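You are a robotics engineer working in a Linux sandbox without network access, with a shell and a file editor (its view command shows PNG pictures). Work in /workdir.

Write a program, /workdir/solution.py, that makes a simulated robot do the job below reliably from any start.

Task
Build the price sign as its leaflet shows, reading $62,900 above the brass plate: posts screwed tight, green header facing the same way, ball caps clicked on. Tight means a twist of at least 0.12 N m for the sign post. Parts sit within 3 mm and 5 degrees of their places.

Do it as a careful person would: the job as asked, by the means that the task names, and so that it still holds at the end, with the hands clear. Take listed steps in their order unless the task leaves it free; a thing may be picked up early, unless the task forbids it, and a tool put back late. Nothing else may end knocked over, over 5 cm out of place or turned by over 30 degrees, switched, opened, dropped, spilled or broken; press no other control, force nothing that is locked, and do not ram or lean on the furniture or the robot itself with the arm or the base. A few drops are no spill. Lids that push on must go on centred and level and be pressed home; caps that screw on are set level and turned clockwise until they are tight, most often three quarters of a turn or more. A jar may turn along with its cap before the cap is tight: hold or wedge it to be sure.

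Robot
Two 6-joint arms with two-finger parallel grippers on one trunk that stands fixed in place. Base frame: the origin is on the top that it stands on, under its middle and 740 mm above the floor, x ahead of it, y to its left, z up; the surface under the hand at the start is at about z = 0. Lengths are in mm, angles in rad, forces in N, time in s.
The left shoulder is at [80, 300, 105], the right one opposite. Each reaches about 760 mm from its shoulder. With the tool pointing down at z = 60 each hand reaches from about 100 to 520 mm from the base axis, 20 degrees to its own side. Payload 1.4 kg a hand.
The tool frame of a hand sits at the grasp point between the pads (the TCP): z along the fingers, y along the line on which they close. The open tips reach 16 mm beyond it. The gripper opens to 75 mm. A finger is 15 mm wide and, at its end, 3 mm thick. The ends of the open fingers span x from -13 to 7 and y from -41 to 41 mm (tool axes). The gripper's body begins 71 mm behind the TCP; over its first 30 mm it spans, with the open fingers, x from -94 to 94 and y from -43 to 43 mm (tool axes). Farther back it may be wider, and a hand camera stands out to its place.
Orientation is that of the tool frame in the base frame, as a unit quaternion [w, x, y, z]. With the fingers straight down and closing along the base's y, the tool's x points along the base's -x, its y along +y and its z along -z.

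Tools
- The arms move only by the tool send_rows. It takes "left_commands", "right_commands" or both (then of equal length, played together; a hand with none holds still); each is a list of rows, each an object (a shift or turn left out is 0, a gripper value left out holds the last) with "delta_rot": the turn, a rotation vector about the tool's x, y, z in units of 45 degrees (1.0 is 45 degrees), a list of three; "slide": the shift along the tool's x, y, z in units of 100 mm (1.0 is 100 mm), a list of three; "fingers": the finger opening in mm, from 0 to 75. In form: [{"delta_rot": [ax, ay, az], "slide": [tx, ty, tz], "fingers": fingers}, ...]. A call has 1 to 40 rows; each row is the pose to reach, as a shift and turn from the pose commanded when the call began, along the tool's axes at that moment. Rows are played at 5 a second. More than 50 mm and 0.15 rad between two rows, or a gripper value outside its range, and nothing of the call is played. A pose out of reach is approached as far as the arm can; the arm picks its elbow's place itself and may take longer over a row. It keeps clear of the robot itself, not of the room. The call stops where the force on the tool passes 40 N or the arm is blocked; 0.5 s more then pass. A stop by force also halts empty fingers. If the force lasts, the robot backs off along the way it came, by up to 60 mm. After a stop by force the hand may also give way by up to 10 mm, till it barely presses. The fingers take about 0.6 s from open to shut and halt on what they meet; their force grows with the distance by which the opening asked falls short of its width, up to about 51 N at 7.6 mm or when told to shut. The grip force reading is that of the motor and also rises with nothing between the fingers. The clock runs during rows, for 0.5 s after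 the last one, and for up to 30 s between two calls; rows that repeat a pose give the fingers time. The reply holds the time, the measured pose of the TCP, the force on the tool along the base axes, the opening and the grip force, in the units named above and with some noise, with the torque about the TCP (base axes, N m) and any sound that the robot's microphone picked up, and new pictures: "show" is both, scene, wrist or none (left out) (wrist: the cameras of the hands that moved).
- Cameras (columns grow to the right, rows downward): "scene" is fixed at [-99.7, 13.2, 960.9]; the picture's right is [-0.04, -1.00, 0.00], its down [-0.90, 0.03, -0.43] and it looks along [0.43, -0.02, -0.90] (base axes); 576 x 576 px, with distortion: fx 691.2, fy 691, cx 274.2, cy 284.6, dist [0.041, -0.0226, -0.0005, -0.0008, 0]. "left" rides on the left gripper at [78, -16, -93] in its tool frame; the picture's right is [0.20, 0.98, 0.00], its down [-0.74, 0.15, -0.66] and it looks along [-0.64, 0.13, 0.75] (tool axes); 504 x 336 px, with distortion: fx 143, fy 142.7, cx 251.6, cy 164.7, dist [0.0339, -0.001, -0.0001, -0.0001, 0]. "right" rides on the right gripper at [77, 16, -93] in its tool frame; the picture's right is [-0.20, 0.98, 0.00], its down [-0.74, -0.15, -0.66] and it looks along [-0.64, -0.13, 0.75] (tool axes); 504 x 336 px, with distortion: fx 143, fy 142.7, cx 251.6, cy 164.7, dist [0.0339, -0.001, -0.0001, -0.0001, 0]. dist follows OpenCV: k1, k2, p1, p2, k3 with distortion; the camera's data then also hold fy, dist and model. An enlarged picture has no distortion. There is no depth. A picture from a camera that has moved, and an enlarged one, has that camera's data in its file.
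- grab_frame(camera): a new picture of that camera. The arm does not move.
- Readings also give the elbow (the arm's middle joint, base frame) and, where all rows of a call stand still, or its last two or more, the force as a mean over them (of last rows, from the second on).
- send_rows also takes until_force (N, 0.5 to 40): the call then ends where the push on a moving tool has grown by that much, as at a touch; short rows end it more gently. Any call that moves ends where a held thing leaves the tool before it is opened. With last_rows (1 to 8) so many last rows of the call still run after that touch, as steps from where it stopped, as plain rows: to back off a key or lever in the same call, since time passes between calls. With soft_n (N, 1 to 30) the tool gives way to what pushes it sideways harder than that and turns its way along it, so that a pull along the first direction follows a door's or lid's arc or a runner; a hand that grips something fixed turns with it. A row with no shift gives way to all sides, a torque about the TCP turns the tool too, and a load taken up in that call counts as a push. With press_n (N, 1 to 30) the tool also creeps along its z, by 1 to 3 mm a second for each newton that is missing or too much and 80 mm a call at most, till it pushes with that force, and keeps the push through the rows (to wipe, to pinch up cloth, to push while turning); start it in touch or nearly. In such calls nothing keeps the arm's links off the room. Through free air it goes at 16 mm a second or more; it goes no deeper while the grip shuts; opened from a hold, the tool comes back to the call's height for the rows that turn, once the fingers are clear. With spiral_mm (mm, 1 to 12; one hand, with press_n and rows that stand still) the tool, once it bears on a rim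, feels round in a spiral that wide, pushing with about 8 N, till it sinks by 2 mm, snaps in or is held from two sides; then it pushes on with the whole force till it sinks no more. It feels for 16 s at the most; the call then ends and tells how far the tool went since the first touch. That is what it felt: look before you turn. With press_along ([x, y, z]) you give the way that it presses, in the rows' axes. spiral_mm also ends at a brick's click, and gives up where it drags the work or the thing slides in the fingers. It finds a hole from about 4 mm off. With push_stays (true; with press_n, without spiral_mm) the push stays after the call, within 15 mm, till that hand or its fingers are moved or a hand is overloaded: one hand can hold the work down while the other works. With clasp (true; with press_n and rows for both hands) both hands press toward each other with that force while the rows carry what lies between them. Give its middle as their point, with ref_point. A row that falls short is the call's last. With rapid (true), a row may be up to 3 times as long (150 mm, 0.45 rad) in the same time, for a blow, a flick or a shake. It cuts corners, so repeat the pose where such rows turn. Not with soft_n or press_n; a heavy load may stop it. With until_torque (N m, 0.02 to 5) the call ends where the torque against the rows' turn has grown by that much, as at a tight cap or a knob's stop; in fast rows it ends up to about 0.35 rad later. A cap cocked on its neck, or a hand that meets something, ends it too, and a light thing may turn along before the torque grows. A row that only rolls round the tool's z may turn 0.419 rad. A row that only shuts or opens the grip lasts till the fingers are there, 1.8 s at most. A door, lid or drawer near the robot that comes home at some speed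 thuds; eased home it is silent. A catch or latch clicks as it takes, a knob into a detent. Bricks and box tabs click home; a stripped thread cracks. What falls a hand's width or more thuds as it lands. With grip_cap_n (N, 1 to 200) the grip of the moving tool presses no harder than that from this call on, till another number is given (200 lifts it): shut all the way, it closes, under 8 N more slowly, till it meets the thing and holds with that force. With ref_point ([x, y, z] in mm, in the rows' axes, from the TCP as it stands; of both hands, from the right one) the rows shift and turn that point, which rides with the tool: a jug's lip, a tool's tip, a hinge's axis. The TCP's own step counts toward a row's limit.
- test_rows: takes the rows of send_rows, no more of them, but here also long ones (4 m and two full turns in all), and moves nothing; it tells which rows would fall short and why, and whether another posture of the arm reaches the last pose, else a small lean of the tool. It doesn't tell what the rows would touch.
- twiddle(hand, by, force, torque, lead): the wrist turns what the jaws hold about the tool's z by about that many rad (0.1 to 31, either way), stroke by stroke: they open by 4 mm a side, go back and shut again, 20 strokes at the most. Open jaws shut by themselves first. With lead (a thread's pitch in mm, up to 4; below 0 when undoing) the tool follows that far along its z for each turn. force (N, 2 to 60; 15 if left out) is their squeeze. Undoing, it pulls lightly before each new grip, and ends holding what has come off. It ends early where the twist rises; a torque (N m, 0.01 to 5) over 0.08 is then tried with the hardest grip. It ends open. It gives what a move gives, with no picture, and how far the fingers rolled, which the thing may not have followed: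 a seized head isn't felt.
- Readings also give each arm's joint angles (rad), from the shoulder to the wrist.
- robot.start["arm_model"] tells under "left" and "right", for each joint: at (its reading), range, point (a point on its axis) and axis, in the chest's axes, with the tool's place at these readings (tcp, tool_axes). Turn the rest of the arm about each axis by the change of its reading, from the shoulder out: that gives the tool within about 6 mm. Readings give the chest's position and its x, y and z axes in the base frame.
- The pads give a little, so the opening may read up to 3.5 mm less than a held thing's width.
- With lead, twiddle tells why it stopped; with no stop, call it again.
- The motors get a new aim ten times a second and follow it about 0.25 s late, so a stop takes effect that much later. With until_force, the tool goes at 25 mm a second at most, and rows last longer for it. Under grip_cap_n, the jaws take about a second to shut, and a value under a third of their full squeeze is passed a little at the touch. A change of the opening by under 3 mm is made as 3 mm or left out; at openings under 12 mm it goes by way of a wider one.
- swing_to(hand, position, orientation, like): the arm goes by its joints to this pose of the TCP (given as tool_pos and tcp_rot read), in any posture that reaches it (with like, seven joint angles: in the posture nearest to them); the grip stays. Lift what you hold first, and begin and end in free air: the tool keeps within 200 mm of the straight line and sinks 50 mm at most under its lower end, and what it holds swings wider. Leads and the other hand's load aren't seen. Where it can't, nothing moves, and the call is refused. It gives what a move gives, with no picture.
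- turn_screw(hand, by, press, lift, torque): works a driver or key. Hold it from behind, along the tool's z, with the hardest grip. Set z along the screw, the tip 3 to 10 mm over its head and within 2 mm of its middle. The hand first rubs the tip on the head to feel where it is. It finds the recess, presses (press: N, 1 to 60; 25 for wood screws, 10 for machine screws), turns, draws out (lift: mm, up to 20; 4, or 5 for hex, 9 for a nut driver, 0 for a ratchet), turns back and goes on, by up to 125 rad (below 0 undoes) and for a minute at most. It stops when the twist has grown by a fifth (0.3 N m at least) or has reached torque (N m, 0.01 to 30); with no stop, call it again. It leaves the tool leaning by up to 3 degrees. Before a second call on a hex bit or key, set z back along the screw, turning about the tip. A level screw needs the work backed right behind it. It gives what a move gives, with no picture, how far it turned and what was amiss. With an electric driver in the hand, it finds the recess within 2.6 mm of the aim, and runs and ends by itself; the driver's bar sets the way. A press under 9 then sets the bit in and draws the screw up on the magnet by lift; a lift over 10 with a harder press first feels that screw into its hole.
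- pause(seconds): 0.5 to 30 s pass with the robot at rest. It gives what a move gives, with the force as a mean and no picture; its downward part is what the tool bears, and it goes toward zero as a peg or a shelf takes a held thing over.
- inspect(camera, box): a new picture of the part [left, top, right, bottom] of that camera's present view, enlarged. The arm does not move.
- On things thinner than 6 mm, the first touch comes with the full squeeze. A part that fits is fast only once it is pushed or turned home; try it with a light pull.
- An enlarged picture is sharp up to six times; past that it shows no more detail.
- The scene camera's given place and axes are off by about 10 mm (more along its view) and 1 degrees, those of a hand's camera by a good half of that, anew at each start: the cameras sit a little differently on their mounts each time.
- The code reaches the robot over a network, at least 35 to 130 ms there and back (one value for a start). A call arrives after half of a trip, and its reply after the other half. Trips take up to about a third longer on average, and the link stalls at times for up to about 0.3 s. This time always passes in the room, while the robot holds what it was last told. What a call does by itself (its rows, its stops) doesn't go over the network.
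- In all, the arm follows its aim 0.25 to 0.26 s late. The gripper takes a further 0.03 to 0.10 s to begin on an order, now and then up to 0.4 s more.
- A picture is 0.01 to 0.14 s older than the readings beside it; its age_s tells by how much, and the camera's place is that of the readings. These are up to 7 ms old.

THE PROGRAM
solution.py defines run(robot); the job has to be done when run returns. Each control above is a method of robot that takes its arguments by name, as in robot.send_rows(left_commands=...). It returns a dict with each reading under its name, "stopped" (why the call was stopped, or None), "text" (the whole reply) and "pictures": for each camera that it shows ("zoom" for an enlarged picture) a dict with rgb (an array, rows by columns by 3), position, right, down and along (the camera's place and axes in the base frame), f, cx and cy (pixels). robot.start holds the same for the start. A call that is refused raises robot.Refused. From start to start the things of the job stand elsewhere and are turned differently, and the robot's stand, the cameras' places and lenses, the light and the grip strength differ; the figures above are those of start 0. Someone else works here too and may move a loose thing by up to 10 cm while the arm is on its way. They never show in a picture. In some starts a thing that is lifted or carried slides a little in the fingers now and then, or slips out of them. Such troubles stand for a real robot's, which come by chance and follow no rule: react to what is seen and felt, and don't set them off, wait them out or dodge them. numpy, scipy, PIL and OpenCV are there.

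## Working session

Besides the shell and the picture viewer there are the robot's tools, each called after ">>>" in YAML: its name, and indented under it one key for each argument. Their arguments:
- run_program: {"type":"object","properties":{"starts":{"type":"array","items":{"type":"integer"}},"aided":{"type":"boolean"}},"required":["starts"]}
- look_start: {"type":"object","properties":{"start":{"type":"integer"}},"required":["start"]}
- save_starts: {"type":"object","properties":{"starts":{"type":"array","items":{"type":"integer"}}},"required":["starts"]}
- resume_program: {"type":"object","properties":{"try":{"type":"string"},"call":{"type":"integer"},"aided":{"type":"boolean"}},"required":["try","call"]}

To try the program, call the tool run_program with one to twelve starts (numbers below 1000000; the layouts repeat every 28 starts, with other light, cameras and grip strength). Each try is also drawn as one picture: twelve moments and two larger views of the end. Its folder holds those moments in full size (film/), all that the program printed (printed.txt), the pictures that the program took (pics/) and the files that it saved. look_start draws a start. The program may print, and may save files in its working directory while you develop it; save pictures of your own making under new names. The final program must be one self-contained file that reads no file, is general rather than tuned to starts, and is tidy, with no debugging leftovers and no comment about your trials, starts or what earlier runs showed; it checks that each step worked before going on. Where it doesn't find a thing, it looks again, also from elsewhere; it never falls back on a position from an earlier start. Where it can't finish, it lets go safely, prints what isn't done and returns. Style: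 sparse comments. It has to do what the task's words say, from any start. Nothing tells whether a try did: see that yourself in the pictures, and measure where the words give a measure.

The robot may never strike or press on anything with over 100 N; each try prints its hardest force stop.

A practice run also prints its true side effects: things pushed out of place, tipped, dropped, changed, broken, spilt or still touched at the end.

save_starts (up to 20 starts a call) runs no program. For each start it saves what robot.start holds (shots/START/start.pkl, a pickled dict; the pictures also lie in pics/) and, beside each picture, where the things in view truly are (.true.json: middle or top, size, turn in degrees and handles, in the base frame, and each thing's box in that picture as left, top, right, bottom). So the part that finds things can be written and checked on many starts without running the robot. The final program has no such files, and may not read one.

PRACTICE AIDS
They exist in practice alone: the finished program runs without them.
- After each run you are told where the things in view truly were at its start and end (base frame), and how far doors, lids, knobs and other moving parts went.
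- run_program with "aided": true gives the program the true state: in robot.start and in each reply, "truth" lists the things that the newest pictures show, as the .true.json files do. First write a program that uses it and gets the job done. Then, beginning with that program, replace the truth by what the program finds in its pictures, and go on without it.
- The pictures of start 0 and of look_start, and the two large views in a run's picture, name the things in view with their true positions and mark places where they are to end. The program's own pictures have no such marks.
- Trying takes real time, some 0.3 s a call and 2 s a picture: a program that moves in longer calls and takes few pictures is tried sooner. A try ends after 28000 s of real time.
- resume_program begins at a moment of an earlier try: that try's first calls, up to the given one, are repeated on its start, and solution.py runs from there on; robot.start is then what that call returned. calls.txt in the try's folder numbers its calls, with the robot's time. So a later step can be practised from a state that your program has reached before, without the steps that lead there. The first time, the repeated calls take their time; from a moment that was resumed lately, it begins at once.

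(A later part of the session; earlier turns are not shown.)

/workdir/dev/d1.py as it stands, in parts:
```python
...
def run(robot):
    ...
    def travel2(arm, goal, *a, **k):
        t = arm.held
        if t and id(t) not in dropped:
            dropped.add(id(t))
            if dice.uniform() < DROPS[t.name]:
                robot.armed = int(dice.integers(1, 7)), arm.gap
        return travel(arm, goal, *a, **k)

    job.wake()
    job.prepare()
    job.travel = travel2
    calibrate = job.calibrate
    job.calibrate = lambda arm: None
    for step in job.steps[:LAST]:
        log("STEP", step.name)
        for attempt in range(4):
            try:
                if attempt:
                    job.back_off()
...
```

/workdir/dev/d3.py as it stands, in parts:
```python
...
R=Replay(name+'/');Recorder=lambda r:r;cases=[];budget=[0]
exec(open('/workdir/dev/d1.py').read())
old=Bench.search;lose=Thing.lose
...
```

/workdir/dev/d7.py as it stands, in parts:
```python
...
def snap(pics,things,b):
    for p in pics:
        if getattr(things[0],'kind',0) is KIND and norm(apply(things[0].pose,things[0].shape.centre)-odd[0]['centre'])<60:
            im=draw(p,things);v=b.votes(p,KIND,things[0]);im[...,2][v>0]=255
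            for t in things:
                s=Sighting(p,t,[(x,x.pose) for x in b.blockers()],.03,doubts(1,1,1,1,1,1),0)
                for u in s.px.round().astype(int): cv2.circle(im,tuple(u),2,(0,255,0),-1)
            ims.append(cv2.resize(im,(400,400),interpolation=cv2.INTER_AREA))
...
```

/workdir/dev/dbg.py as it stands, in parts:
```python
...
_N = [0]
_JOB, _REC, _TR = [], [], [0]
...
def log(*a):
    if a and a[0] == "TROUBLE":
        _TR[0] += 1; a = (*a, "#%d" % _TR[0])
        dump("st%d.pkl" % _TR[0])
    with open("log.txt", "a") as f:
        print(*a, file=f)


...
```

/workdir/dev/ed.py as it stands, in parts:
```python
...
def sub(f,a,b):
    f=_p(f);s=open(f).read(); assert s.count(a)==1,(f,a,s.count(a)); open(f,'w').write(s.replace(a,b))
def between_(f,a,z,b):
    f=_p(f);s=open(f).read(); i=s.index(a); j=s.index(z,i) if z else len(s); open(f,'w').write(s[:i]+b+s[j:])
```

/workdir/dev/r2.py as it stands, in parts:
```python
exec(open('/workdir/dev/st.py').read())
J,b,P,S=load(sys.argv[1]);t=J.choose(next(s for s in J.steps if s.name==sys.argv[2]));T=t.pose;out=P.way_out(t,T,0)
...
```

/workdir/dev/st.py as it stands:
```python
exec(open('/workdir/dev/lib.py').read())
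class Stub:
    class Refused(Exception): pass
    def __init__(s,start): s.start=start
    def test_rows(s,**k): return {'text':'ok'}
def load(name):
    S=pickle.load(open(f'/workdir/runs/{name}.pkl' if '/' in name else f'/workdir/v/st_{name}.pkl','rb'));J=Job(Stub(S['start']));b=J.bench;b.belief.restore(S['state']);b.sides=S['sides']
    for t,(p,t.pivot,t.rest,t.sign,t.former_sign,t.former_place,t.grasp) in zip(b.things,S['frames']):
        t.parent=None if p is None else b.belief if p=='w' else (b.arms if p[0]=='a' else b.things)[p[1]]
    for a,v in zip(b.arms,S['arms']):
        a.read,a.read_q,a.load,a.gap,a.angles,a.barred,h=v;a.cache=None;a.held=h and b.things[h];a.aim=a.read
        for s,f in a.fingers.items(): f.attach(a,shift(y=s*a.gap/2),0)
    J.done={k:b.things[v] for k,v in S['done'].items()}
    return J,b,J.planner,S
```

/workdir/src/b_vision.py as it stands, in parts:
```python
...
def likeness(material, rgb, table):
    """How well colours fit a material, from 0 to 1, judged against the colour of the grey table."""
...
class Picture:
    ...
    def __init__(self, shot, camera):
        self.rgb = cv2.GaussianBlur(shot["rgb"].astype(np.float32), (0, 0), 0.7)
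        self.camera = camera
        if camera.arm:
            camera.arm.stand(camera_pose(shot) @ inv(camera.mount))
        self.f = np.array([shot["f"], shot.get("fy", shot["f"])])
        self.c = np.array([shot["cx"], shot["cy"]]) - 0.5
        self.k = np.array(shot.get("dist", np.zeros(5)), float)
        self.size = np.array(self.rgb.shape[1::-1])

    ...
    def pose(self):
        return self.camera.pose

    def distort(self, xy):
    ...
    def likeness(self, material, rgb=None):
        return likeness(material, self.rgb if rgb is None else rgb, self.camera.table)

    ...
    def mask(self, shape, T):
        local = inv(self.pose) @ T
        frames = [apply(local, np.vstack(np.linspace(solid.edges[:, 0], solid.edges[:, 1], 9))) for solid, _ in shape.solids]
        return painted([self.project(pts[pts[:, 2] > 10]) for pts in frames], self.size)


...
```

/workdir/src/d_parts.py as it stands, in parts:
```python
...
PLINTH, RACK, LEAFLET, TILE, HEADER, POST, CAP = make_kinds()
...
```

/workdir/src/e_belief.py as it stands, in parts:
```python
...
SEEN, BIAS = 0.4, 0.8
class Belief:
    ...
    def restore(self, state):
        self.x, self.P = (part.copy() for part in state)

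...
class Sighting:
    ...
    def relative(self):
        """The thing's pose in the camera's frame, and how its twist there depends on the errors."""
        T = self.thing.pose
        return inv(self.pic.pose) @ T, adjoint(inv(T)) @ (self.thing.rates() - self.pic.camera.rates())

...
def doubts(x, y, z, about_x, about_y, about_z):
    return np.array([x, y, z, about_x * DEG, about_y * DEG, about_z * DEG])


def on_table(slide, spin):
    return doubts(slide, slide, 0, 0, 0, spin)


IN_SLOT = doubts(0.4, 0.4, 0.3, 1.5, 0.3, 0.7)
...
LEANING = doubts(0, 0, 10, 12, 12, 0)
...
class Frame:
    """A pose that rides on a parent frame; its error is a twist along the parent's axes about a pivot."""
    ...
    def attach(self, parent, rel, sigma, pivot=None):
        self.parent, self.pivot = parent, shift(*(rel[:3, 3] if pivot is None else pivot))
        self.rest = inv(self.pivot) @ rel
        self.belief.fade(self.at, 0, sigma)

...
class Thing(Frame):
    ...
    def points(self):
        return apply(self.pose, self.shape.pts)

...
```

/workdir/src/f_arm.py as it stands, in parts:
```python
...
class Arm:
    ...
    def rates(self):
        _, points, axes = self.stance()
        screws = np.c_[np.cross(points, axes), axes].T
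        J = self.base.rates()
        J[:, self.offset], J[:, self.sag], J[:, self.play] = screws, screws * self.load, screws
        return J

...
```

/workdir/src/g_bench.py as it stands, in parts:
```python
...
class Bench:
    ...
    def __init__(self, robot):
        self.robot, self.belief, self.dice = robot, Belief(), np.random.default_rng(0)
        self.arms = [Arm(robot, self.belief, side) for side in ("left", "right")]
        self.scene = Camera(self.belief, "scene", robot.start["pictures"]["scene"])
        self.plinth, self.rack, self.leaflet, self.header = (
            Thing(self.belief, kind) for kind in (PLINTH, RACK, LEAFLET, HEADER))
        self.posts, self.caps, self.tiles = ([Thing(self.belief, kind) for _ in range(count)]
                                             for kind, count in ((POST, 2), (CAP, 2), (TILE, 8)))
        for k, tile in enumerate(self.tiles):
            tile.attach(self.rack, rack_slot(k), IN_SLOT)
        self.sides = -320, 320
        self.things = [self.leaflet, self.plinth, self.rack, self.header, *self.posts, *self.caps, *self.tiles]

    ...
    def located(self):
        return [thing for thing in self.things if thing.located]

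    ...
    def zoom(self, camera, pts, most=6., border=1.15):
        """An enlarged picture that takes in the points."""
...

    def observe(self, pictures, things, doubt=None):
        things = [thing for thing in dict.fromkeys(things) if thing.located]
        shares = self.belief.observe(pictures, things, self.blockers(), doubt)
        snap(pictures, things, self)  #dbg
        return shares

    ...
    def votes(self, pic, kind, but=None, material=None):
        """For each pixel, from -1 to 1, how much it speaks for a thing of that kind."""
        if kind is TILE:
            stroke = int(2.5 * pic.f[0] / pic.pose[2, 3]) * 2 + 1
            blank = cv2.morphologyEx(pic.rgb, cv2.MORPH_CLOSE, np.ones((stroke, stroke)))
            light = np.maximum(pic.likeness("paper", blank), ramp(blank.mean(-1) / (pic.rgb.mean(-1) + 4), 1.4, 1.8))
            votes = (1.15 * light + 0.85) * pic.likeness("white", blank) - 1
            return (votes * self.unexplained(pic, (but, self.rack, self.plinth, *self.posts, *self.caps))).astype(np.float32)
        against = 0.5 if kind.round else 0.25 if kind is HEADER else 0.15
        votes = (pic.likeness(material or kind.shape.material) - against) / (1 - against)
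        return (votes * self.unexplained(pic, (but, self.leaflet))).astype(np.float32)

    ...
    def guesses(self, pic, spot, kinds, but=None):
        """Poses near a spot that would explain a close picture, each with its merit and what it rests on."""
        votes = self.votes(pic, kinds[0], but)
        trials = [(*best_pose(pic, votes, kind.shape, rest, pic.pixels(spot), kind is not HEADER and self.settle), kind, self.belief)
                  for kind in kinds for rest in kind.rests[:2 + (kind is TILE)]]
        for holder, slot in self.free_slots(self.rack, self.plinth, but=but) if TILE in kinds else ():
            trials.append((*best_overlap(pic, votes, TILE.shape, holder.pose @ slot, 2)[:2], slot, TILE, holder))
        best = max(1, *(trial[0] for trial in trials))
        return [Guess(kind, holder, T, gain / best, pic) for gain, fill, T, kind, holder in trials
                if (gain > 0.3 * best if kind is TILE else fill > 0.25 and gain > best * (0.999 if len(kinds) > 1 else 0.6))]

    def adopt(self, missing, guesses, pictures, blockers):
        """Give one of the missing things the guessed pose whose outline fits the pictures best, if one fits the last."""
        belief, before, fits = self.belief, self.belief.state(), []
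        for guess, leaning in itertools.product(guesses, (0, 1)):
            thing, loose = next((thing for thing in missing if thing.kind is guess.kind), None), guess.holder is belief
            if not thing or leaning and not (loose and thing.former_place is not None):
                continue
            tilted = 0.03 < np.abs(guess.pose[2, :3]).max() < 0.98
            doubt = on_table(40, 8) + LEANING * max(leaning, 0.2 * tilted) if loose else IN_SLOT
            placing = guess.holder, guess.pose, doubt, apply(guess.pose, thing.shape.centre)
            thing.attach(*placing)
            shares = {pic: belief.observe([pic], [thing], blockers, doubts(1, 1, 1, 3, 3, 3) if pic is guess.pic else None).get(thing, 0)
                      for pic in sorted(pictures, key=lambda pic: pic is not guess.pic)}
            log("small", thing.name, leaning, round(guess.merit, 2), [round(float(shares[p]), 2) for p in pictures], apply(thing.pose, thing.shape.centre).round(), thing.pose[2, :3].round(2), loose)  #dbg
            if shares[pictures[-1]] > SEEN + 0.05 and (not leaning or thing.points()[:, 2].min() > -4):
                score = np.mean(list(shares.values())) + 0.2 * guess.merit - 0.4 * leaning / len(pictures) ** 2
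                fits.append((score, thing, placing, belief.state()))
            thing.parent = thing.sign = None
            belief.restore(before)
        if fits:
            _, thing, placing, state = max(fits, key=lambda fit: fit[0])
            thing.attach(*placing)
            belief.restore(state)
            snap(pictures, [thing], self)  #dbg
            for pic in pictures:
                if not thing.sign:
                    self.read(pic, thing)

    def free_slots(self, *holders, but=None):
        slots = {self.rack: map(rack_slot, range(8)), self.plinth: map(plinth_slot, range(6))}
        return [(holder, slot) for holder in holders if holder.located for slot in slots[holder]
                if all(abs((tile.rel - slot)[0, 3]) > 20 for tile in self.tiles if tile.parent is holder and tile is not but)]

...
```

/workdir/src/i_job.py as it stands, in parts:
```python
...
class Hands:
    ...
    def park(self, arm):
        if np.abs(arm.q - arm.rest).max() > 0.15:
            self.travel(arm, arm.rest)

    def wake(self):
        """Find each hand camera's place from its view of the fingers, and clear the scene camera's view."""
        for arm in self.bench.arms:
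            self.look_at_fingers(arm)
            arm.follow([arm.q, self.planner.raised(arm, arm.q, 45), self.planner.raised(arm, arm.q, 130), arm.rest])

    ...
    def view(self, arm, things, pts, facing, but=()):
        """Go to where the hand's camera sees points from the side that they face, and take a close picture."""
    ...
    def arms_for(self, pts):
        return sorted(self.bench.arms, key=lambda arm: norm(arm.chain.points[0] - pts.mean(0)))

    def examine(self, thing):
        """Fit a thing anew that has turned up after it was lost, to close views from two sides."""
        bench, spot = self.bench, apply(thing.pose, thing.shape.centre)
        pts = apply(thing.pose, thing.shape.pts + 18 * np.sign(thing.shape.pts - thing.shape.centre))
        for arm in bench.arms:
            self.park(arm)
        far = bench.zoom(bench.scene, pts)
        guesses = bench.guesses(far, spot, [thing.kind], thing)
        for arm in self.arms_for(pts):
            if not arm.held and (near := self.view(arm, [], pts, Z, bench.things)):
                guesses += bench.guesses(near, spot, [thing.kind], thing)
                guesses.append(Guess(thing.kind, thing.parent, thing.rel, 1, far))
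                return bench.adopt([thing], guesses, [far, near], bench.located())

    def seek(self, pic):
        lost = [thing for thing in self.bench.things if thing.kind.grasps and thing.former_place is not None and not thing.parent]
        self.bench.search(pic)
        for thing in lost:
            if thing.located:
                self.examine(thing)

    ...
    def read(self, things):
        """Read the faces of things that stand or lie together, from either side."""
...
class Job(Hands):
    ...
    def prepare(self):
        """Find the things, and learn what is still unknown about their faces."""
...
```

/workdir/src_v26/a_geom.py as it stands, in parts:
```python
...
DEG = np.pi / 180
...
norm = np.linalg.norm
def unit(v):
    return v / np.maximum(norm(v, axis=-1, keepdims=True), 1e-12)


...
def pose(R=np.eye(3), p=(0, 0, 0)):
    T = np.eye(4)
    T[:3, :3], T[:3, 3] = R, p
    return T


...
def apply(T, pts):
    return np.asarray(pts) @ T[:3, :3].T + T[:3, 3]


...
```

View /workdir/v/a.png

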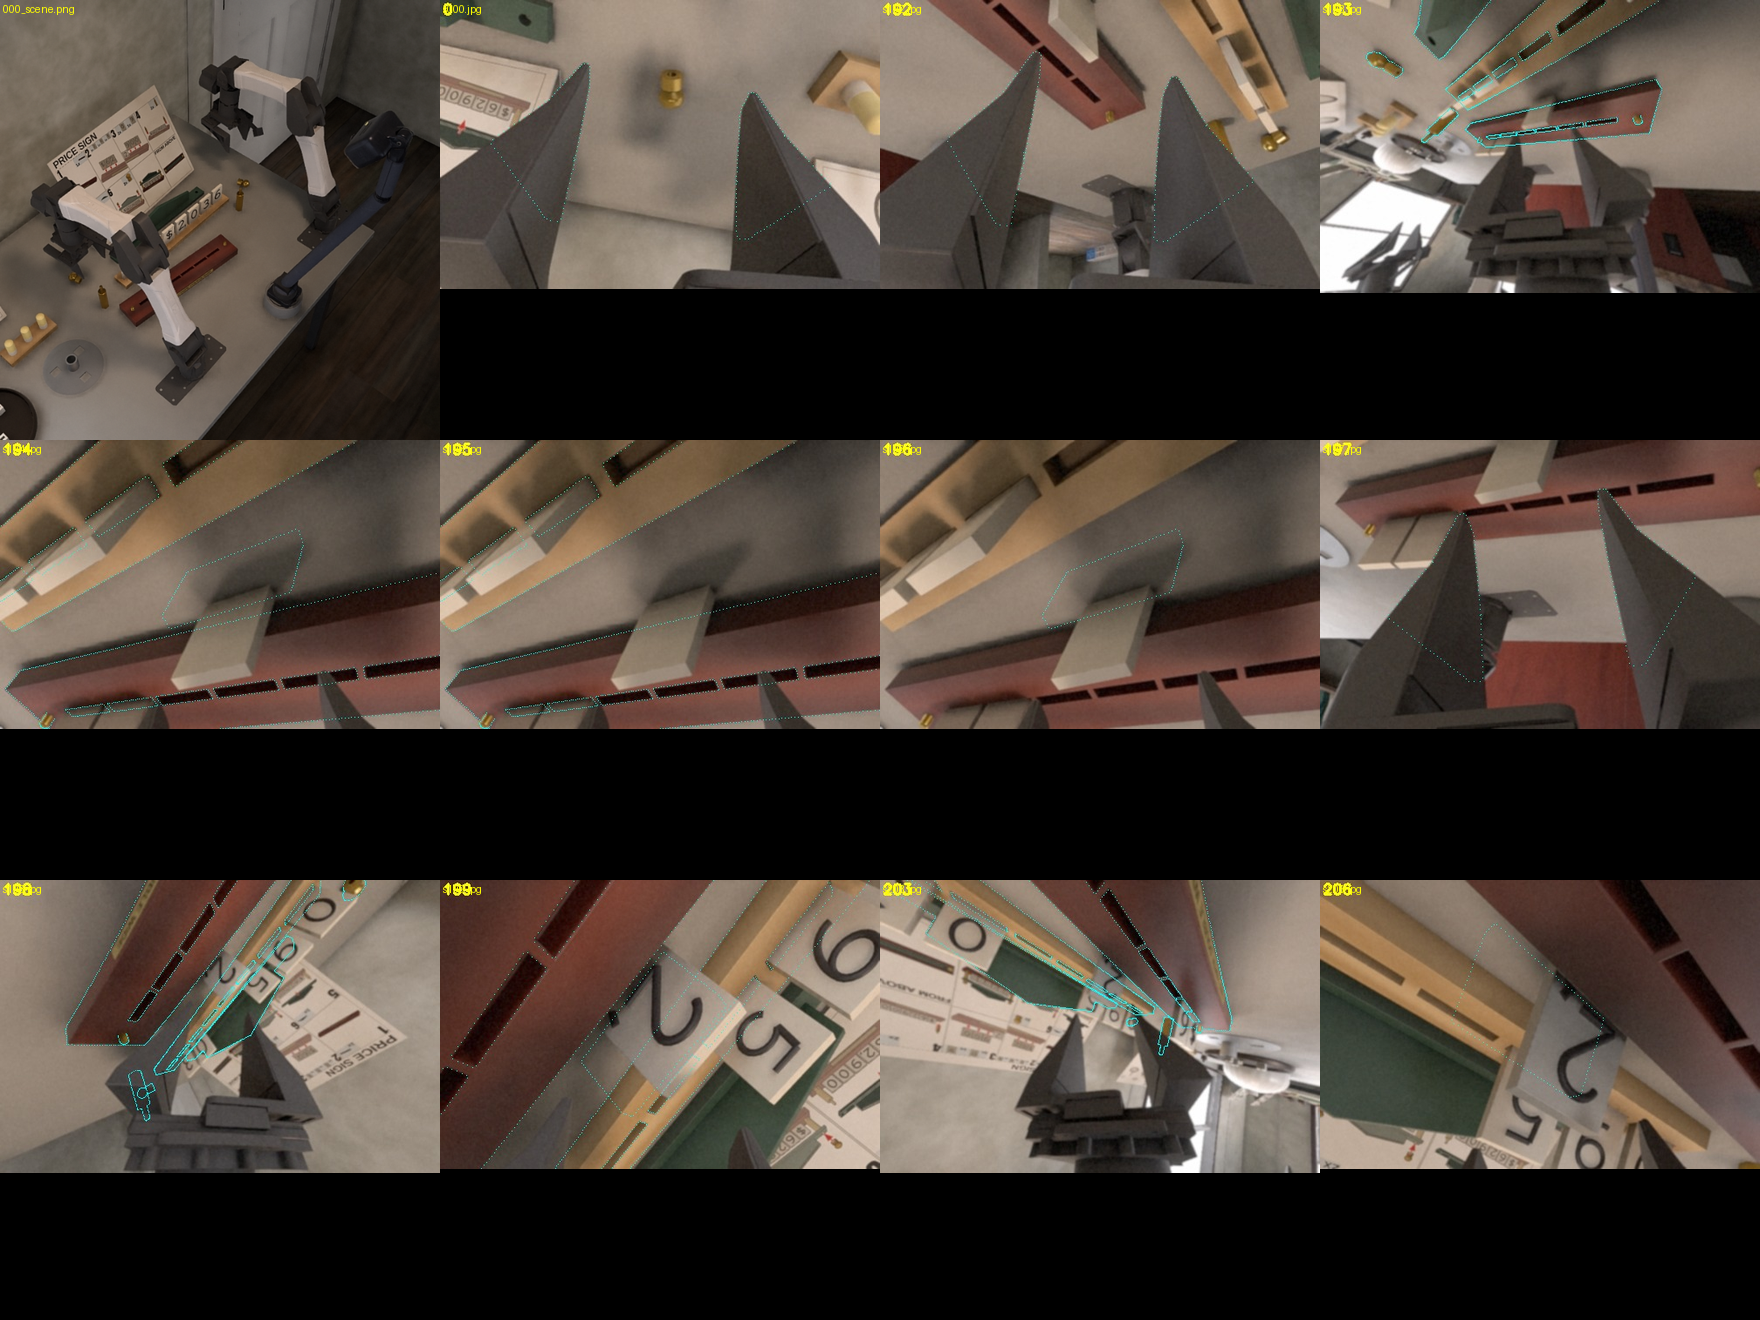

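```bash
cd /workdir && python3 - <<'EOF'
exec(open('/workdir/dev/ed.py').read())
sub('b_vision','''        self.camera = camera
''','''        self.camera = self.frame = camera
''')
sub('b_vision','''        return self.camera.pose
''','''        return self.frame.pose
''')
sub('e_belief','self.pic.camera.rates()','self.pic.frame.rates()')
sub('g_bench','''        self.sides = -320, 320
''','''        self.sides, self.viewpoints = (-320, 320), [Frame(self.belief) for _ in range(4)]
''')
sub('g_bench','''    def observe(self, pictures, things, doubt=None):''','''    def pin(self, pic):
        """Keep a picture's place when the hand that took it moves on."""
        frame = self.viewpoints.pop(0)
        frame.attach(self.belief, pic.pose, doubts(0.7, 0.7, 0.7, 0.2, 0.2, 0.2))
        self.viewpoints.append(frame)
        pic.frame = frame

    def observe(self, pictures, things, doubt=None):''')
sub('g_bench','''            votes = (1.15 * light + 0.85) * pic.likeness("white", blank) - 1
''','''            for holder in (self.plinth, self.rack):
                if holder.located:
                    light = np.maximum(light, cv2.erode(pic.mask(holder.shape, holder.pose), np.ones((stroke, stroke))))
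            votes = (1.15 * light + 0.85) * pic.likeness("white", blank) - 1
''')
between_('g_bench','    def adopt(self','    def free_slots(self','''    def adopt(self, missing, guesses, pictures, blockers):
        """Give one of the missing things the guessed pose whose outline fits best; of several pictures, two must agree."""
        belief, before, fits = self.belief, self.belief.state(), []
        for guess, leaning in itertools.product(guesses, (0, 1)):
            thing, loose = next((thing for thing in missing if thing.kind is guess.kind), None), guess.holder is belief
            if not thing or leaning and not (loose and thing.former_place is not None):
                continue
            trial, tilted = copy.copy(thing), 0.03 < np.abs(guess.pose[2, :3]).max() < 0.98
            doubt = on_table(40, 8) + LEANING * max(leaning, 0.2 * tilted) if loose else IN_SLOT
            trial.attach(guess.holder, guess.pose, doubt, apply(guess.pose, thing.shape.centre))
            others, window = [blocker for blocker in blockers if blocker is not thing], doubts(1, 1, 1, 3, 3, 3)
            shares = [belief.observe([pic], [trial], others, window if pic is guess.pic else None).get(trial, 0)
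                      for pic in sorted(pictures, key=lambda pic: pic is not guess.pic)]
            log("small", thing.name, leaning, round(guess.merit, 2), pictures.index(guess.pic), np.round(shares, 2), apply(trial.pose, thing.shape.centre).round(), trial.pose[2, :3].round(2), loose)  #dbg
            if min(sorted(shares)[-2:]) > SEEN and (not leaning or trial.points()[:, 2].min() > -4):
                score = np.mean(shares) + 0.2 * guess.merit - 0.4 * leaning / len(pictures) ** 2
                fits.append((score, thing, trial, belief.state()))
            belief.restore(before)
        if fits:
            _, thing, trial, state = max(fits, key=lambda fit: fit[0])
            thing.parent, thing.pivot, thing.rest, thing.sign = trial.parent, trial.pivot, trial.rest, None
            belief.restore(state)
            snap(pictures, [thing], self)  #dbg
            for pic in pictures:
                if not thing.sign:
                    self.read(pic, thing)
        return bool(fits)

''')
between_('i_job','    def examine(self','    def seek(self','''    def examine(self, thing):
        """Fit a thing anew that has turned up after it was lost, till close views from two sides agree."""
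        bench, spot = self.bench, apply(thing.pose, thing.shape.centre)
        pts = apply(thing.pose, thing.shape.pts + 18 * np.sign(thing.shape.pts - thing.shape.centre))
        for arm in bench.arms:
            self.park(arm)
        pictures = [bench.zoom(bench.scene, pts)]
        guesses = bench.guesses(pictures[0], spot, [thing.kind], thing)
        for side in (X, Y, -Y, -X):
            views = (self.view(arm, [], pts, unit(Z + 0.7 * side), bench.things) for arm in self.arms_for(pts) if not arm.held)
            if pic := next(filter(None, views), None):
                guesses += bench.guesses(pic, spot, [thing.kind], thing)
                bench.pin(pic)
                pictures.append(pic)
                if bench.adopt([thing], guesses, pictures, bench.located()):
                    return
        if len(pictures) > 1:
            thing.parent = thing.sign = None

''')
sub('g_bench','''if (gain > 0.3 * best if kind is TILE else''','''if (gain > 0.25 * best if kind is TILE else''')
s=open('dev/st.py').read()
s=s.replace("b.belief.restore(S['state'])","k=len(b.belief.x)-len(S['state'][0]);b.belief.restore((np.pad(S['state'][0],(0,k)),np.pad(S['state'][1],(0,k))))")
open('dev/st.py','w').write(s)
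EOF
head -20 src/a_geom.py; grep -n "pic.camera is self.scene\|pic.camera" src/*.py | cut -c1-140
```

```text
import contextlib
import itertools
import re
from collections import Counter, namedtuple

import cv2
import numpy as np
from scipy.linalg import block_diag
from scipy.spatial import ConvexHull
from scipy.spatial.distance import cdist
from scipy.spatial.transform import Rotation

# ---------------------------------------------------------------- geometry

X, Y, Z = np.eye(3)
DEG = np.pi / 180
inv = np.linalg.inv
norm = np.linalg.norm


src/g_bench.py:228:            close = self.zoom(pic.camera, thing.points())
src/g_bench.py:236:        close = self.zoom(pic.camera, spot + 55 * AROUND, most=6 if pic.camera is self.scene else 3)
```

```bash
cd /workdir && sed -i 's/^import contextlib$/import contextlib\nimport copy/' src/a_geom.py && python3 - <<'EOF'
s=open('dev/d1.py').read()
s=s.replace('''    job.wake()
    job.prepare()
''','''    examine = job.examine

    def examine2(t):
        n0 = _N[0]
        examine(t)
        tr = [x for x in _REC[-1].truth or [] if t.name in x["name"]]
        if t.located and tr:
            c = apply(t.pose, t.shape.centre)
            x = min(tr, key=lambda x: norm(c - x["centre"]))
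            log("EXAMINED", t.name, c.round(), "off", (c - x["centre"]).round(), "tilt", round(np.arccos(t.pose[2, 2]) / DEG), x["tilt"], t.sign, "snaps", n0, _N[0])
        else:
            log("EXAMINED", t.name, "located" if t.located else "rejected", "snaps", n0, _N[0])

    job.examine = examine2
    job.wake()
    job.prepare()
''')
open('dev/d1.py','w').write(s)
EOF
export OMP_NUM_THREADS=1 OPENBLAS_NUM_THREADS=1; python3 build.py dev/d1.py && (python3 dev/fake.py "[5]"; python3 dev/f7.py "[3,4]" "[2]" tp ) > /tmp/fa.out 2>&1 & cd /workdir; timeout 560 python3 dev/d6.py 025 . 2>&1 | sed 's/TRUE \[\(.*\)\] FOUND/\1 →/' | awk '{printf "%s %s %s | ", $1, $2, (match($0,/off [0-9.]+/)?substr($0,RSTART,RLENGTH):"MISS")}'; wait; cat /tmp/fa.out
```

```text
2587 lines
142/1 tile off 3.3 | 142/5 tile off 7.4 | 142/6 tile off 7.1 | 142/10 header off 8.8 | 145/1 tile off 5.8 | 145/2 tile off 5.2 | 145/3 tile off 3.6 | 145/4 header off 9.4 | 150/1 tile off 624.2 | 150/2 tile off 1.2 | 150/3 tile off 2.0 | 150/4 tile off 2.1 | 150/5 tile off 2.1 | 150/9 tile off 2.0 | 150/11 tile off 2.2 | 150/13 tile off 3.0 | 150/21 post off 2.6 | 157/1 tile off 14.6 | 157/5 tile MISS | 157/6 tile off 1.7 | 157/8 post off 2.3 | 163/1 tile off 5.8 | 5 tL1 tR6 tR6 tL1 tR6 tL1 pL0 pR0 hL3 cR9 cR4 sim 625 cpu 24
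t 3 2 [294. -78.   4.] [0. 1. 0.] gap 12.0 R52 R46 L0 OK cpu 2
t 4 2 [ 258. -158.   30.] [0. 1. 0.] gap -0.0 R27 R5 OK cpu 4
p 3 2 [ 181. -244.   11.] [-1.  0.  0.] gap 34.0 R30 R3 R0 OK cpu 2
p 4 2 [ 350. -280.   11.] [-1.  0.  0.] gap 57.0 R5 L3 R0 OK cpu 7
```

>>> run_program:
  starts: [170,177,180,188]
  aided: true

```text
start 170: the program ran to its end; ended at 1054 s after 811 calls; force stops 0; side effects: none; picture: runs/027_start170/film.png
truly, at the start (base frame, mm): sign plinth middle [239.0, 18.0, 19.0], turned -98.0 degrees; zero tile middle [354.0, 169.0, 38.0], turned -89.0 degrees; nine tile middle [355.0, 117.0, 38.0], turned -89.0 degrees; dollar tile middle [357.0, 13.0, 38.0], turned -89.0 degrees; two tile middle [358.0, -39.0, 38.0], turned -89.0 degrees; zero tile middle [359.0, -91.0, 38.0], turned -89.0 degrees; six tile middle [360.0, -195.0, 38.0], turned -89.0 degrees; sign header middle [449.0, 58.0, 40.0], turned -90.0 degrees; sign post middle [223.0, 240.0, 47.0], turned -114.0 degrees; sign post middle [353.0, -306.0, 47.0], turned -65.0 degrees; ball cap middle [482.0, 341.0, 12.0], turned -4.0 degrees; ball cap middle [235.0, -221.0, 12.0], turned -139.0 degrees; three tile middle [359.0, -143.0, 38.0], turned -89.0 degrees; light bulb middle [420.0, 462.0, 38.0], turned -90.0 degrees; light bulb middle [420.0, 510.0, 38.0], turned -90.0 degrees; bulb block middle [420.0, 510.0, 9.0], turned -90.0 degrees
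truly, at the end (base frame, mm): sign plinth middle [239.0, 18.0, 19.0], turned -98.0 degrees; zero tile middle [354.0, 169.0, 38.0], turned -89.0 degrees; nine tile middle [287.0, 100.0, 34.0], turned -89.0 degrees; dollar tile middle [256.0, 134.0, 45.0], turned -98.0 degrees; two tile middle [242.0, 41.0, 45.0], turned -98.0 degrees; zero tile middle [221.0, -99.0, 45.0], turned -99.0 degrees; six tile middle [249.0, 88.0, 45.0], turned -98.0 degrees; sign header middle [449.0, 58.0, 40.0], turned -90.0 degrees; sign post middle [273.0, 226.0, 11.0], turned -107.0 degrees; sign post middle [353.0, -306.0, 47.0], turned -65.0 degrees; ball cap middle [482.0, 341.0, 12.0], turned -4.0 degrees; ball cap middle [127.0, -13.0, 12.0], turned -21.0 degrees; reflector middle [285.0, 485.0, 20.0], turned -90.0 degrees; light bulb middle [420.0, 558.0, 38.0], turned -90.0 degrees; light bulb middle [420.0, 510.0, 38.0], turned -90.0 degrees; light bulb middle [420.0, 462.0, 38.0], turned -90.0 degrees
tile 1 ok 1
  the tile could not be read
  the tile could not be read
  the tile could not be read
tile 4 FAILED
  the tile could not be read
  the tile could not be read
  the tile could not be read
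tile 5 FAILED
  the tile could not be read
tile 6 ok 1
  the post is not where it was
  the post is not where it was
  the post is not where it was
left post FAILED

start 177: the program ran to its end; ended at 2028 s after 1797 calls; force stops 0; side effects: none; picture: runs/027_start177/film.png
truly, at the start (base frame, mm): sign plinth middle [231.0, 18.0, 19.0], turned 83.0 degrees; zero tile middle [332.0, 212.0, 38.0], turned -90.0 degrees; nine tile middle [332.0, 160.0, 38.0], turned -90.0 degrees; dollar tile middle [333.0, 56.0, 38.0], turned -90.0 degrees; two tile middle [333.0, 4.0, 38.0], turned -90.0 degrees; zero tile middle [333.0, -48.0, 38.0], turned -90.0 degrees; six tile middle [334.0, -152.0, 38.0], turned -90.0 degrees; sign header middle [438.0, -42.0, 40.0], turned -82.0 degrees; sign post middle [274.0, 268.0, 47.0], turned -118.0 degrees; sign post middle [325.0, -246.0, 47.0], turned -79.0 degrees; ball cap middle [438.0, 234.0, 12.0], turned -72.0 degrees; ball cap middle [241.0, -242.0, 12.0], turned -59.0 degrees; light bulb middle [420.0, 462.0, 38.0], turned -90.0 degrees; five tile middle [332.0, 108.0, 38.0], turned -90.0 degrees; three tile middle [334.0, -100.0, 38.0], turned -90.0 degrees; light bulb middle [420.0, 510.0, 38.0], turned -90.0 degrees
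truly, at the end (base frame, mm): sign plinth middle [235.0, 19.0, 19.0], turned 84.0 degrees; zero tile middle [243.0, 88.0, 45.0], turned 84.0 degrees; nine tile middle [238.0, 42.0, 45.0], turned 85.0 degrees; dollar tile middle [224.0, -98.0, 45.0], turned 84.0 degrees; two tile middle [234.0, -5.0, 45.0], turned 84.0 degrees; zero tile middle [248.0, 135.0, 45.0], turned 84.0 degrees; six tile middle [229.0, -51.0, 45.0], turned 84.0 degrees; sign header middle [236.0, 19.0, 136.0], turned 84.0 degrees; sign post middle [251.0, 180.0, 73.0], turned -94.0 degrees; sign post middle [220.0, -143.0, 73.0], turned 44.0 degrees; ball cap middle [251.0, 180.0, 127.0], turned 111.0 degrees; ball cap middle [220.0, -143.0, 127.0], turned -95.0 degrees; reflector middle [285.0, 485.0, 20.0], turned -90.0 degrees; light bulb middle [420.0, 462.0, 38.0], turned -90.0 degrees; bulb block middle [420.0, 510.0, 9.0], turned -90.0 degrees
tile 1 ok 1
tile 2 ok 1
tile 3 ok 1
tile 5 ok 1
left post ok 1
  the left arm fell short
right post ok 2
header ok 1
left cap ok 1

start 180: the program crashed; ended at 96 s after 93 calls; force stops 0; side effects: none; picture: runs/027_start180/film.png
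truly, at the start (base frame, mm): sign plinth middle [203.0, -14.0, 19.0], turned 110.0 degrees; zero tile middle [397.0, 190.0, 38.0], turned -88.0 degrees; nine tile middle [399.0, 138.0, 38.0], turned -88.0 degrees; dollar tile middle [402.0, 34.0, 38.0], turned -88.0 degrees; two tile middle [403.0, -18.0, 38.0], turned -88.0 degrees; zero tile middle [404.0, -70.0, 38.0], turned -88.0 degrees; six tile middle [407.0, -174.0, 38.0], turned -88.0 degrees; sign header middle [470.0, 71.0, 40.0], turned -89.0 degrees; sign post middle [341.0, 165.0, 47.0], turned -58.0 degrees; sign post middle [445.0, -243.0, 47.0], turned -94.0 degrees; ball cap middle [119.0, 217.0, 12.0], turned -78.0 degrees; ball cap middle [258.0, -319.0, 12.0], turned 160.0 degrees; light bulb middle [420.0, 462.0, 38.0], turned -90.0 degrees; three tile middle [406.0, -122.0, 38.0], turned -88.0 degrees; five tile middle [400.0, 86.0, 38.0], turned -88.0 degrees; light bulb middle [420.0, 510.0, 38.0], turned -90.0 degrees
truly, at the end (base frame, mm): sign plinth middle [203.0, -14.0, 19.0], turned 110.0 degrees; zero tile middle [397.0, 190.0, 38.0], turned -88.0 degrees; nine tile middle [399.0, 138.0, 38.0], turned -88.0 degrees; dollar tile middle [402.0, 34.0, 38.0], turned -88.0 degrees; two tile middle [403.0, -18.0, 38.0], turned -88.0 degrees; zero tile middle [404.0, -70.0, 38.0], turned -88.0 degrees; six tile middle [407.0, -174.0, 38.0], turned -88.0 degrees; sign header middle [470.0, 71.0, 40.0], turned -89.0 degrees; sign post middle [341.0, 165.0, 47.0], turned -58.0 degrees; sign post middle [445.0, -243.0, 47.0], turned -94.0 degrees; ball cap middle [119.0, 217.0, 12.0], turned -78.0 degrees; ball cap middle [258.0, -319.0, 12.0], turned 160.0 degrees; three tile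 middle [406.0, -122.0, 38.0], turned -88.0 degrees; tile rack middle [403.0, 8.0, 8.0], turned -88.0 degrees; five tile middle [400.0, 86.0, 38.0], turned -88.0 degrees; leaflet middle [607.0, -43.0, 133.0], turned -91.0 degrees
Traceback (most recent call last):
  File "solution.py", line 2557, in run
    job.prepare()
    ~~~~~~~~~~~^^
  File "solution.py", line 2382, in prepare
    self.make_room(cap)
    ~~~~~~~~~~~~~~^^^^^
  File "solution.py", line 2314, in make_room
    self.bring(cap, plan[1], self.lower)
    ~~~~~~~~~~^^^^^^^^^^^^^^^^^^^^^^^^^^
  File "solution.py", line 2145, in bring
    raise Trouble(f"no way was found to bring the {thing.name} to its place")
<run_path>.Trouble: no way was found to bring the cap to its place

start 188: the program ran to its end; ended at 2201 s after 1837 calls; force stops 0; side effects: none; picture: runs/027_start188/film.png
truly, at the start (base frame, mm): sign plinth middle [176.0, -55.0, 19.0], turned -73.0 degrees; zero tile middle [374.0, 66.0, 38.0], turned -98.0 degrees; nine tile middle [367.0, 15.0, 38.0], turned -98.0 degrees; dollar tile middle [353.0, -88.0, 38.0], turned -98.0 degrees; two tile middle [346.0, -140.0, 38.0], turned -98.0 degrees; zero tile middle [339.0, -191.0, 38.0], turned -98.0 degrees; six tile middle [324.0, -294.0, 38.0], turned -98.0 degrees; sign header middle [464.0, -202.0, 40.0], turned -92.0 degrees; sign post middle [485.0, 48.0, 47.0], turned -112.0 degrees; sign post middle [244.0, -381.0, 47.0], turned -112.0 degrees; ball cap middle [467.0, 200.0, 12.0], turned 132.0 degrees; ball cap middle [147.0, -307.0, 12.0], turned 84.0 degrees; light bulb middle [420.0, 362.0, 38.0], turned -90.0 degrees; three tile middle [331.0, -243.0, 38.0], turned -98.0 degrees; light bulb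 middle [420.0, 410.0, 38.0], turned -90.0 degrees; bulb block middle [420.0, 410.0, 9.0], turned -90.0 degrees
truly, at the end (base frame, mm): sign plinth middle [172.0, -64.0, 19.0], turned -75.0 degrees; zero tile middle [202.0, -177.0, 45.0], turned -75.0 degrees; nine tile middle [178.0, -87.0, 45.0], turned -75.0 degrees; dollar tile middle [142.0, 50.0, 45.0], turned -75.0 degrees; two tile middle [320.0, 183.0, 5.0], turned 92.0 degrees; zero tile middle [190.0, -133.0, 45.0], turned -75.0 degrees; sign header middle [172.0, -63.0, 136.0], turned -75.0 degrees; sign post middle [131.0, 93.0, 73.0], turned 120.0 degrees; sign post middle [213.0, -221.0, 73.0], turned -125.0 degrees; ball cap middle [131.0, 93.0, 128.0], turned -42.0 degrees; ball cap middle [213.0, -221.0, 127.0], turned -52.0 degrees; lamp pan middle [305.0, 610.0, 15.0], turned -90.0 degrees; reflector middle [285.0, 385.0, 20.0], turned -90.0 degrees; light bulb middle [420.0, 458.0, 38.0], turned -90.0 degrees; light bulb middle [420.0, 410.0, 38.0], turned -90.0 degrees; bulb block middle [420.0, 410.0, 9.0], turned -90.0 degrees
tile 1 ok 1
  the tile is not where it was
  the tile is not where it was
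  the tile could not be read
tile 3 FAILED
tile 4 ok 1
tile 5 ok 1
tile 6 ok 1
left post ok 1
right post ok 1
header ok 1
left cap ok 1
  the cap is not where it was
  the cap is not where it was
  the fingers did not close on the cap
right cap ok 3
```

```bash
cd /workdir; for r in runs/027*; do echo "== $r"; grep -E "^EXAMINED" $r/log.txt | cut -c10-100; done; echo; grep -E "^(TROUBLE|STEP|FAILED|PICK|PUT|DROPPED|BARRED|  way)" runs/027_start180/log.txt | cut -c1-90 | head -40
```

```text
== runs/027_start170
tile [306.  -6.  19.] off [-6.  4. -2.] tilt 90 90 $ snaps 43 47
tile [279. 104.  37.] off [-8.  3.  3.] tilt 148 34 None snaps 102 106
tile [307. -25.  33.] off [-7. 17. 12.] tilt 0 90 None snaps 152 156
tile [308. -37.  21.] off [-6.  5.  0.] tilt 90 90 0 snaps 270 274
post [262. 229.  20.] off [-11.   3.   9.] tilt 80 90 None snaps 330 334
== runs/027_start177
tile [292. -17.  21.] off [-2. -1.  0.] tilt 90 90 None snaps 47 51
tile [165.  83.   4.] off [-4.  0. -1.] tilt 91 90 None snaps 136 140
tile [248.  -7.  47.] off [-3.  1. -0.] tilt 90 90 2 snaps 247 251
tile [346. 152.  37.] off [-3.  1. -0.] tilt 90 90 0 snaps 295 299
post [ 396. -323.   12.] off [-6.  0.  1.] tilt 92 90 None snaps 361 365
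post [397. 306.  12.] off [-4.  0.  1.] tilt 90 90 None snaps 417 421
header [459. -36.  40.] off [-5. -0.  0.] tilt 0 0 heading snaps 493 497
cap [146.  11.  14.] off [-4.  1.  2.] tilt 85 84 None snaps 525 529
== runs/027_start180
== runs/027_start188
tile [212.  99.  10.] off [-2. -1.  5.] tilt 88 90 None snaps 37 41
tile [ 261. -116.   12.] off [-1.  1.  7.] tilt 90 90 None snaps 118 122
tile [235. 173.  12.] off [-2. -1.  7.] tilt 92 90 None snaps 210 214
tile [186. -22.  46.] off [ 4. -2. -1.] tilt 86 90 None snaps 285 289
tile [ 269. -184.   21.] off [ 0. -2. -0.] tilt 124 58 None snaps 361 365
tile [328.  65.  16.] off [-2. -2.  2.] tilt 110 105 None snaps 423 427
post [488.  47.  46.] off [-0. -2. -0.] tilt 0 0 None snaps 494 498
post [ 249. -331.   46.] off [ 1. -4. -0.] tilt 0 0 None snaps 542 546
header [ 482. -200.   40.] off [-0. -1.  0.] tilt 0 0 heading snaps 577 581
cap [456. 167.  11.] off [-0. -2. -1.] tilt 84 84 None snaps 601 608
cap [ 266. -219.   37.] off [ -4. -10.  20.] tilt 9 147 None snaps 662 672
cap [ 275. -210.   13.] off [-1. -2.  1.] tilt 84 84 None snaps 690 694

  way 14 1 relays; 7 worked out
BARRED [array([ 1.44,  0.73,  1.28,  0.63,  1.39, -0.3 ]), array([ 1.44,  0.72,  1.23,  0.
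BARRED [array([ 1.47,  0.72,  1.31,  0.59,  1.54, -0.03]), array([ 1.47,  0.7 ,  1.27,  0.
BARRED [array([ 1.4 ,  0.86,  1.03,  0.92,  1.14, -0.88]), array([ 1.4 ,  0.86,  0.97,  0.
BARRED [array([ 1.39,  0.97,  0.83,  1.13,  1.08, -1.14]), array([ 1.39,  0.97,  0.75,  1.
  way 25 1 relays; 3 worked out
BARRED [array([ 1.31,  0.86,  1.1 ,  0.89,  0.82, -1.15]), array([ 1.31,  0.85,  1.05,  0.
  way 25 1 relays; 1 worked out
BARRED [array([1.32, 0.95, 0.92, 1.19, 1.31, 1.89]), array([1.32, 0.95, 0.86, 1.25, 1.31, 
```

```bash
cd /workdir; ls; wc -l src/*.py; cat build.py; ls runs | tail -30
```

```text
build.py
dev
lg.sh
mont.py
old
pics
runs
sh.sh
shots
solution.py
src
src_v18
src_v21
src_v23
src_v24
src_v25
src_v26
start0
v
   199 src/a_geom.py
   294 src/b_vision.py
    69 src/c_chain.py
   158 src/d_parts.py
   201 src/e_belief.py
   232 src/f_arm.py
   326 src/g_bench.py
   309 src/h_plan.py
   642 src/i_job.py
  2430 total
import sys,glob,re
src=''.join(open(f).read() for f in sorted(glob.glob('/workdir/src/[a-z]_*.py')))
if len(sys.argv)>1 and sys.argv[1]=='final':
    src=''.join(l for l in src.splitlines(True) if not l.rstrip().endswith('#dbg'))
else:
    src+=open('/workdir/dev/dbg.py').read()
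    for f in sys.argv[1:]: src+='\n\n'+open(f).read()
compile(src,'s','exec');open('/workdir/solution.py','w').write(src);print(len(src.splitlines()),'lines')
021_start85
021_start86
021_start87
021_start96
022_start12
023_start108
023_start85
023_start86
024_start112
024_start113
024_start115
024_start121
024_start124
024_start132
024_start134
024_start136
025_start142
025_start145
025_start150
025_start153
025_start157
025_start163
026_start170
026_start175
026_start177
026_start185
027_start170
027_start177
027_start180
027_start188
```

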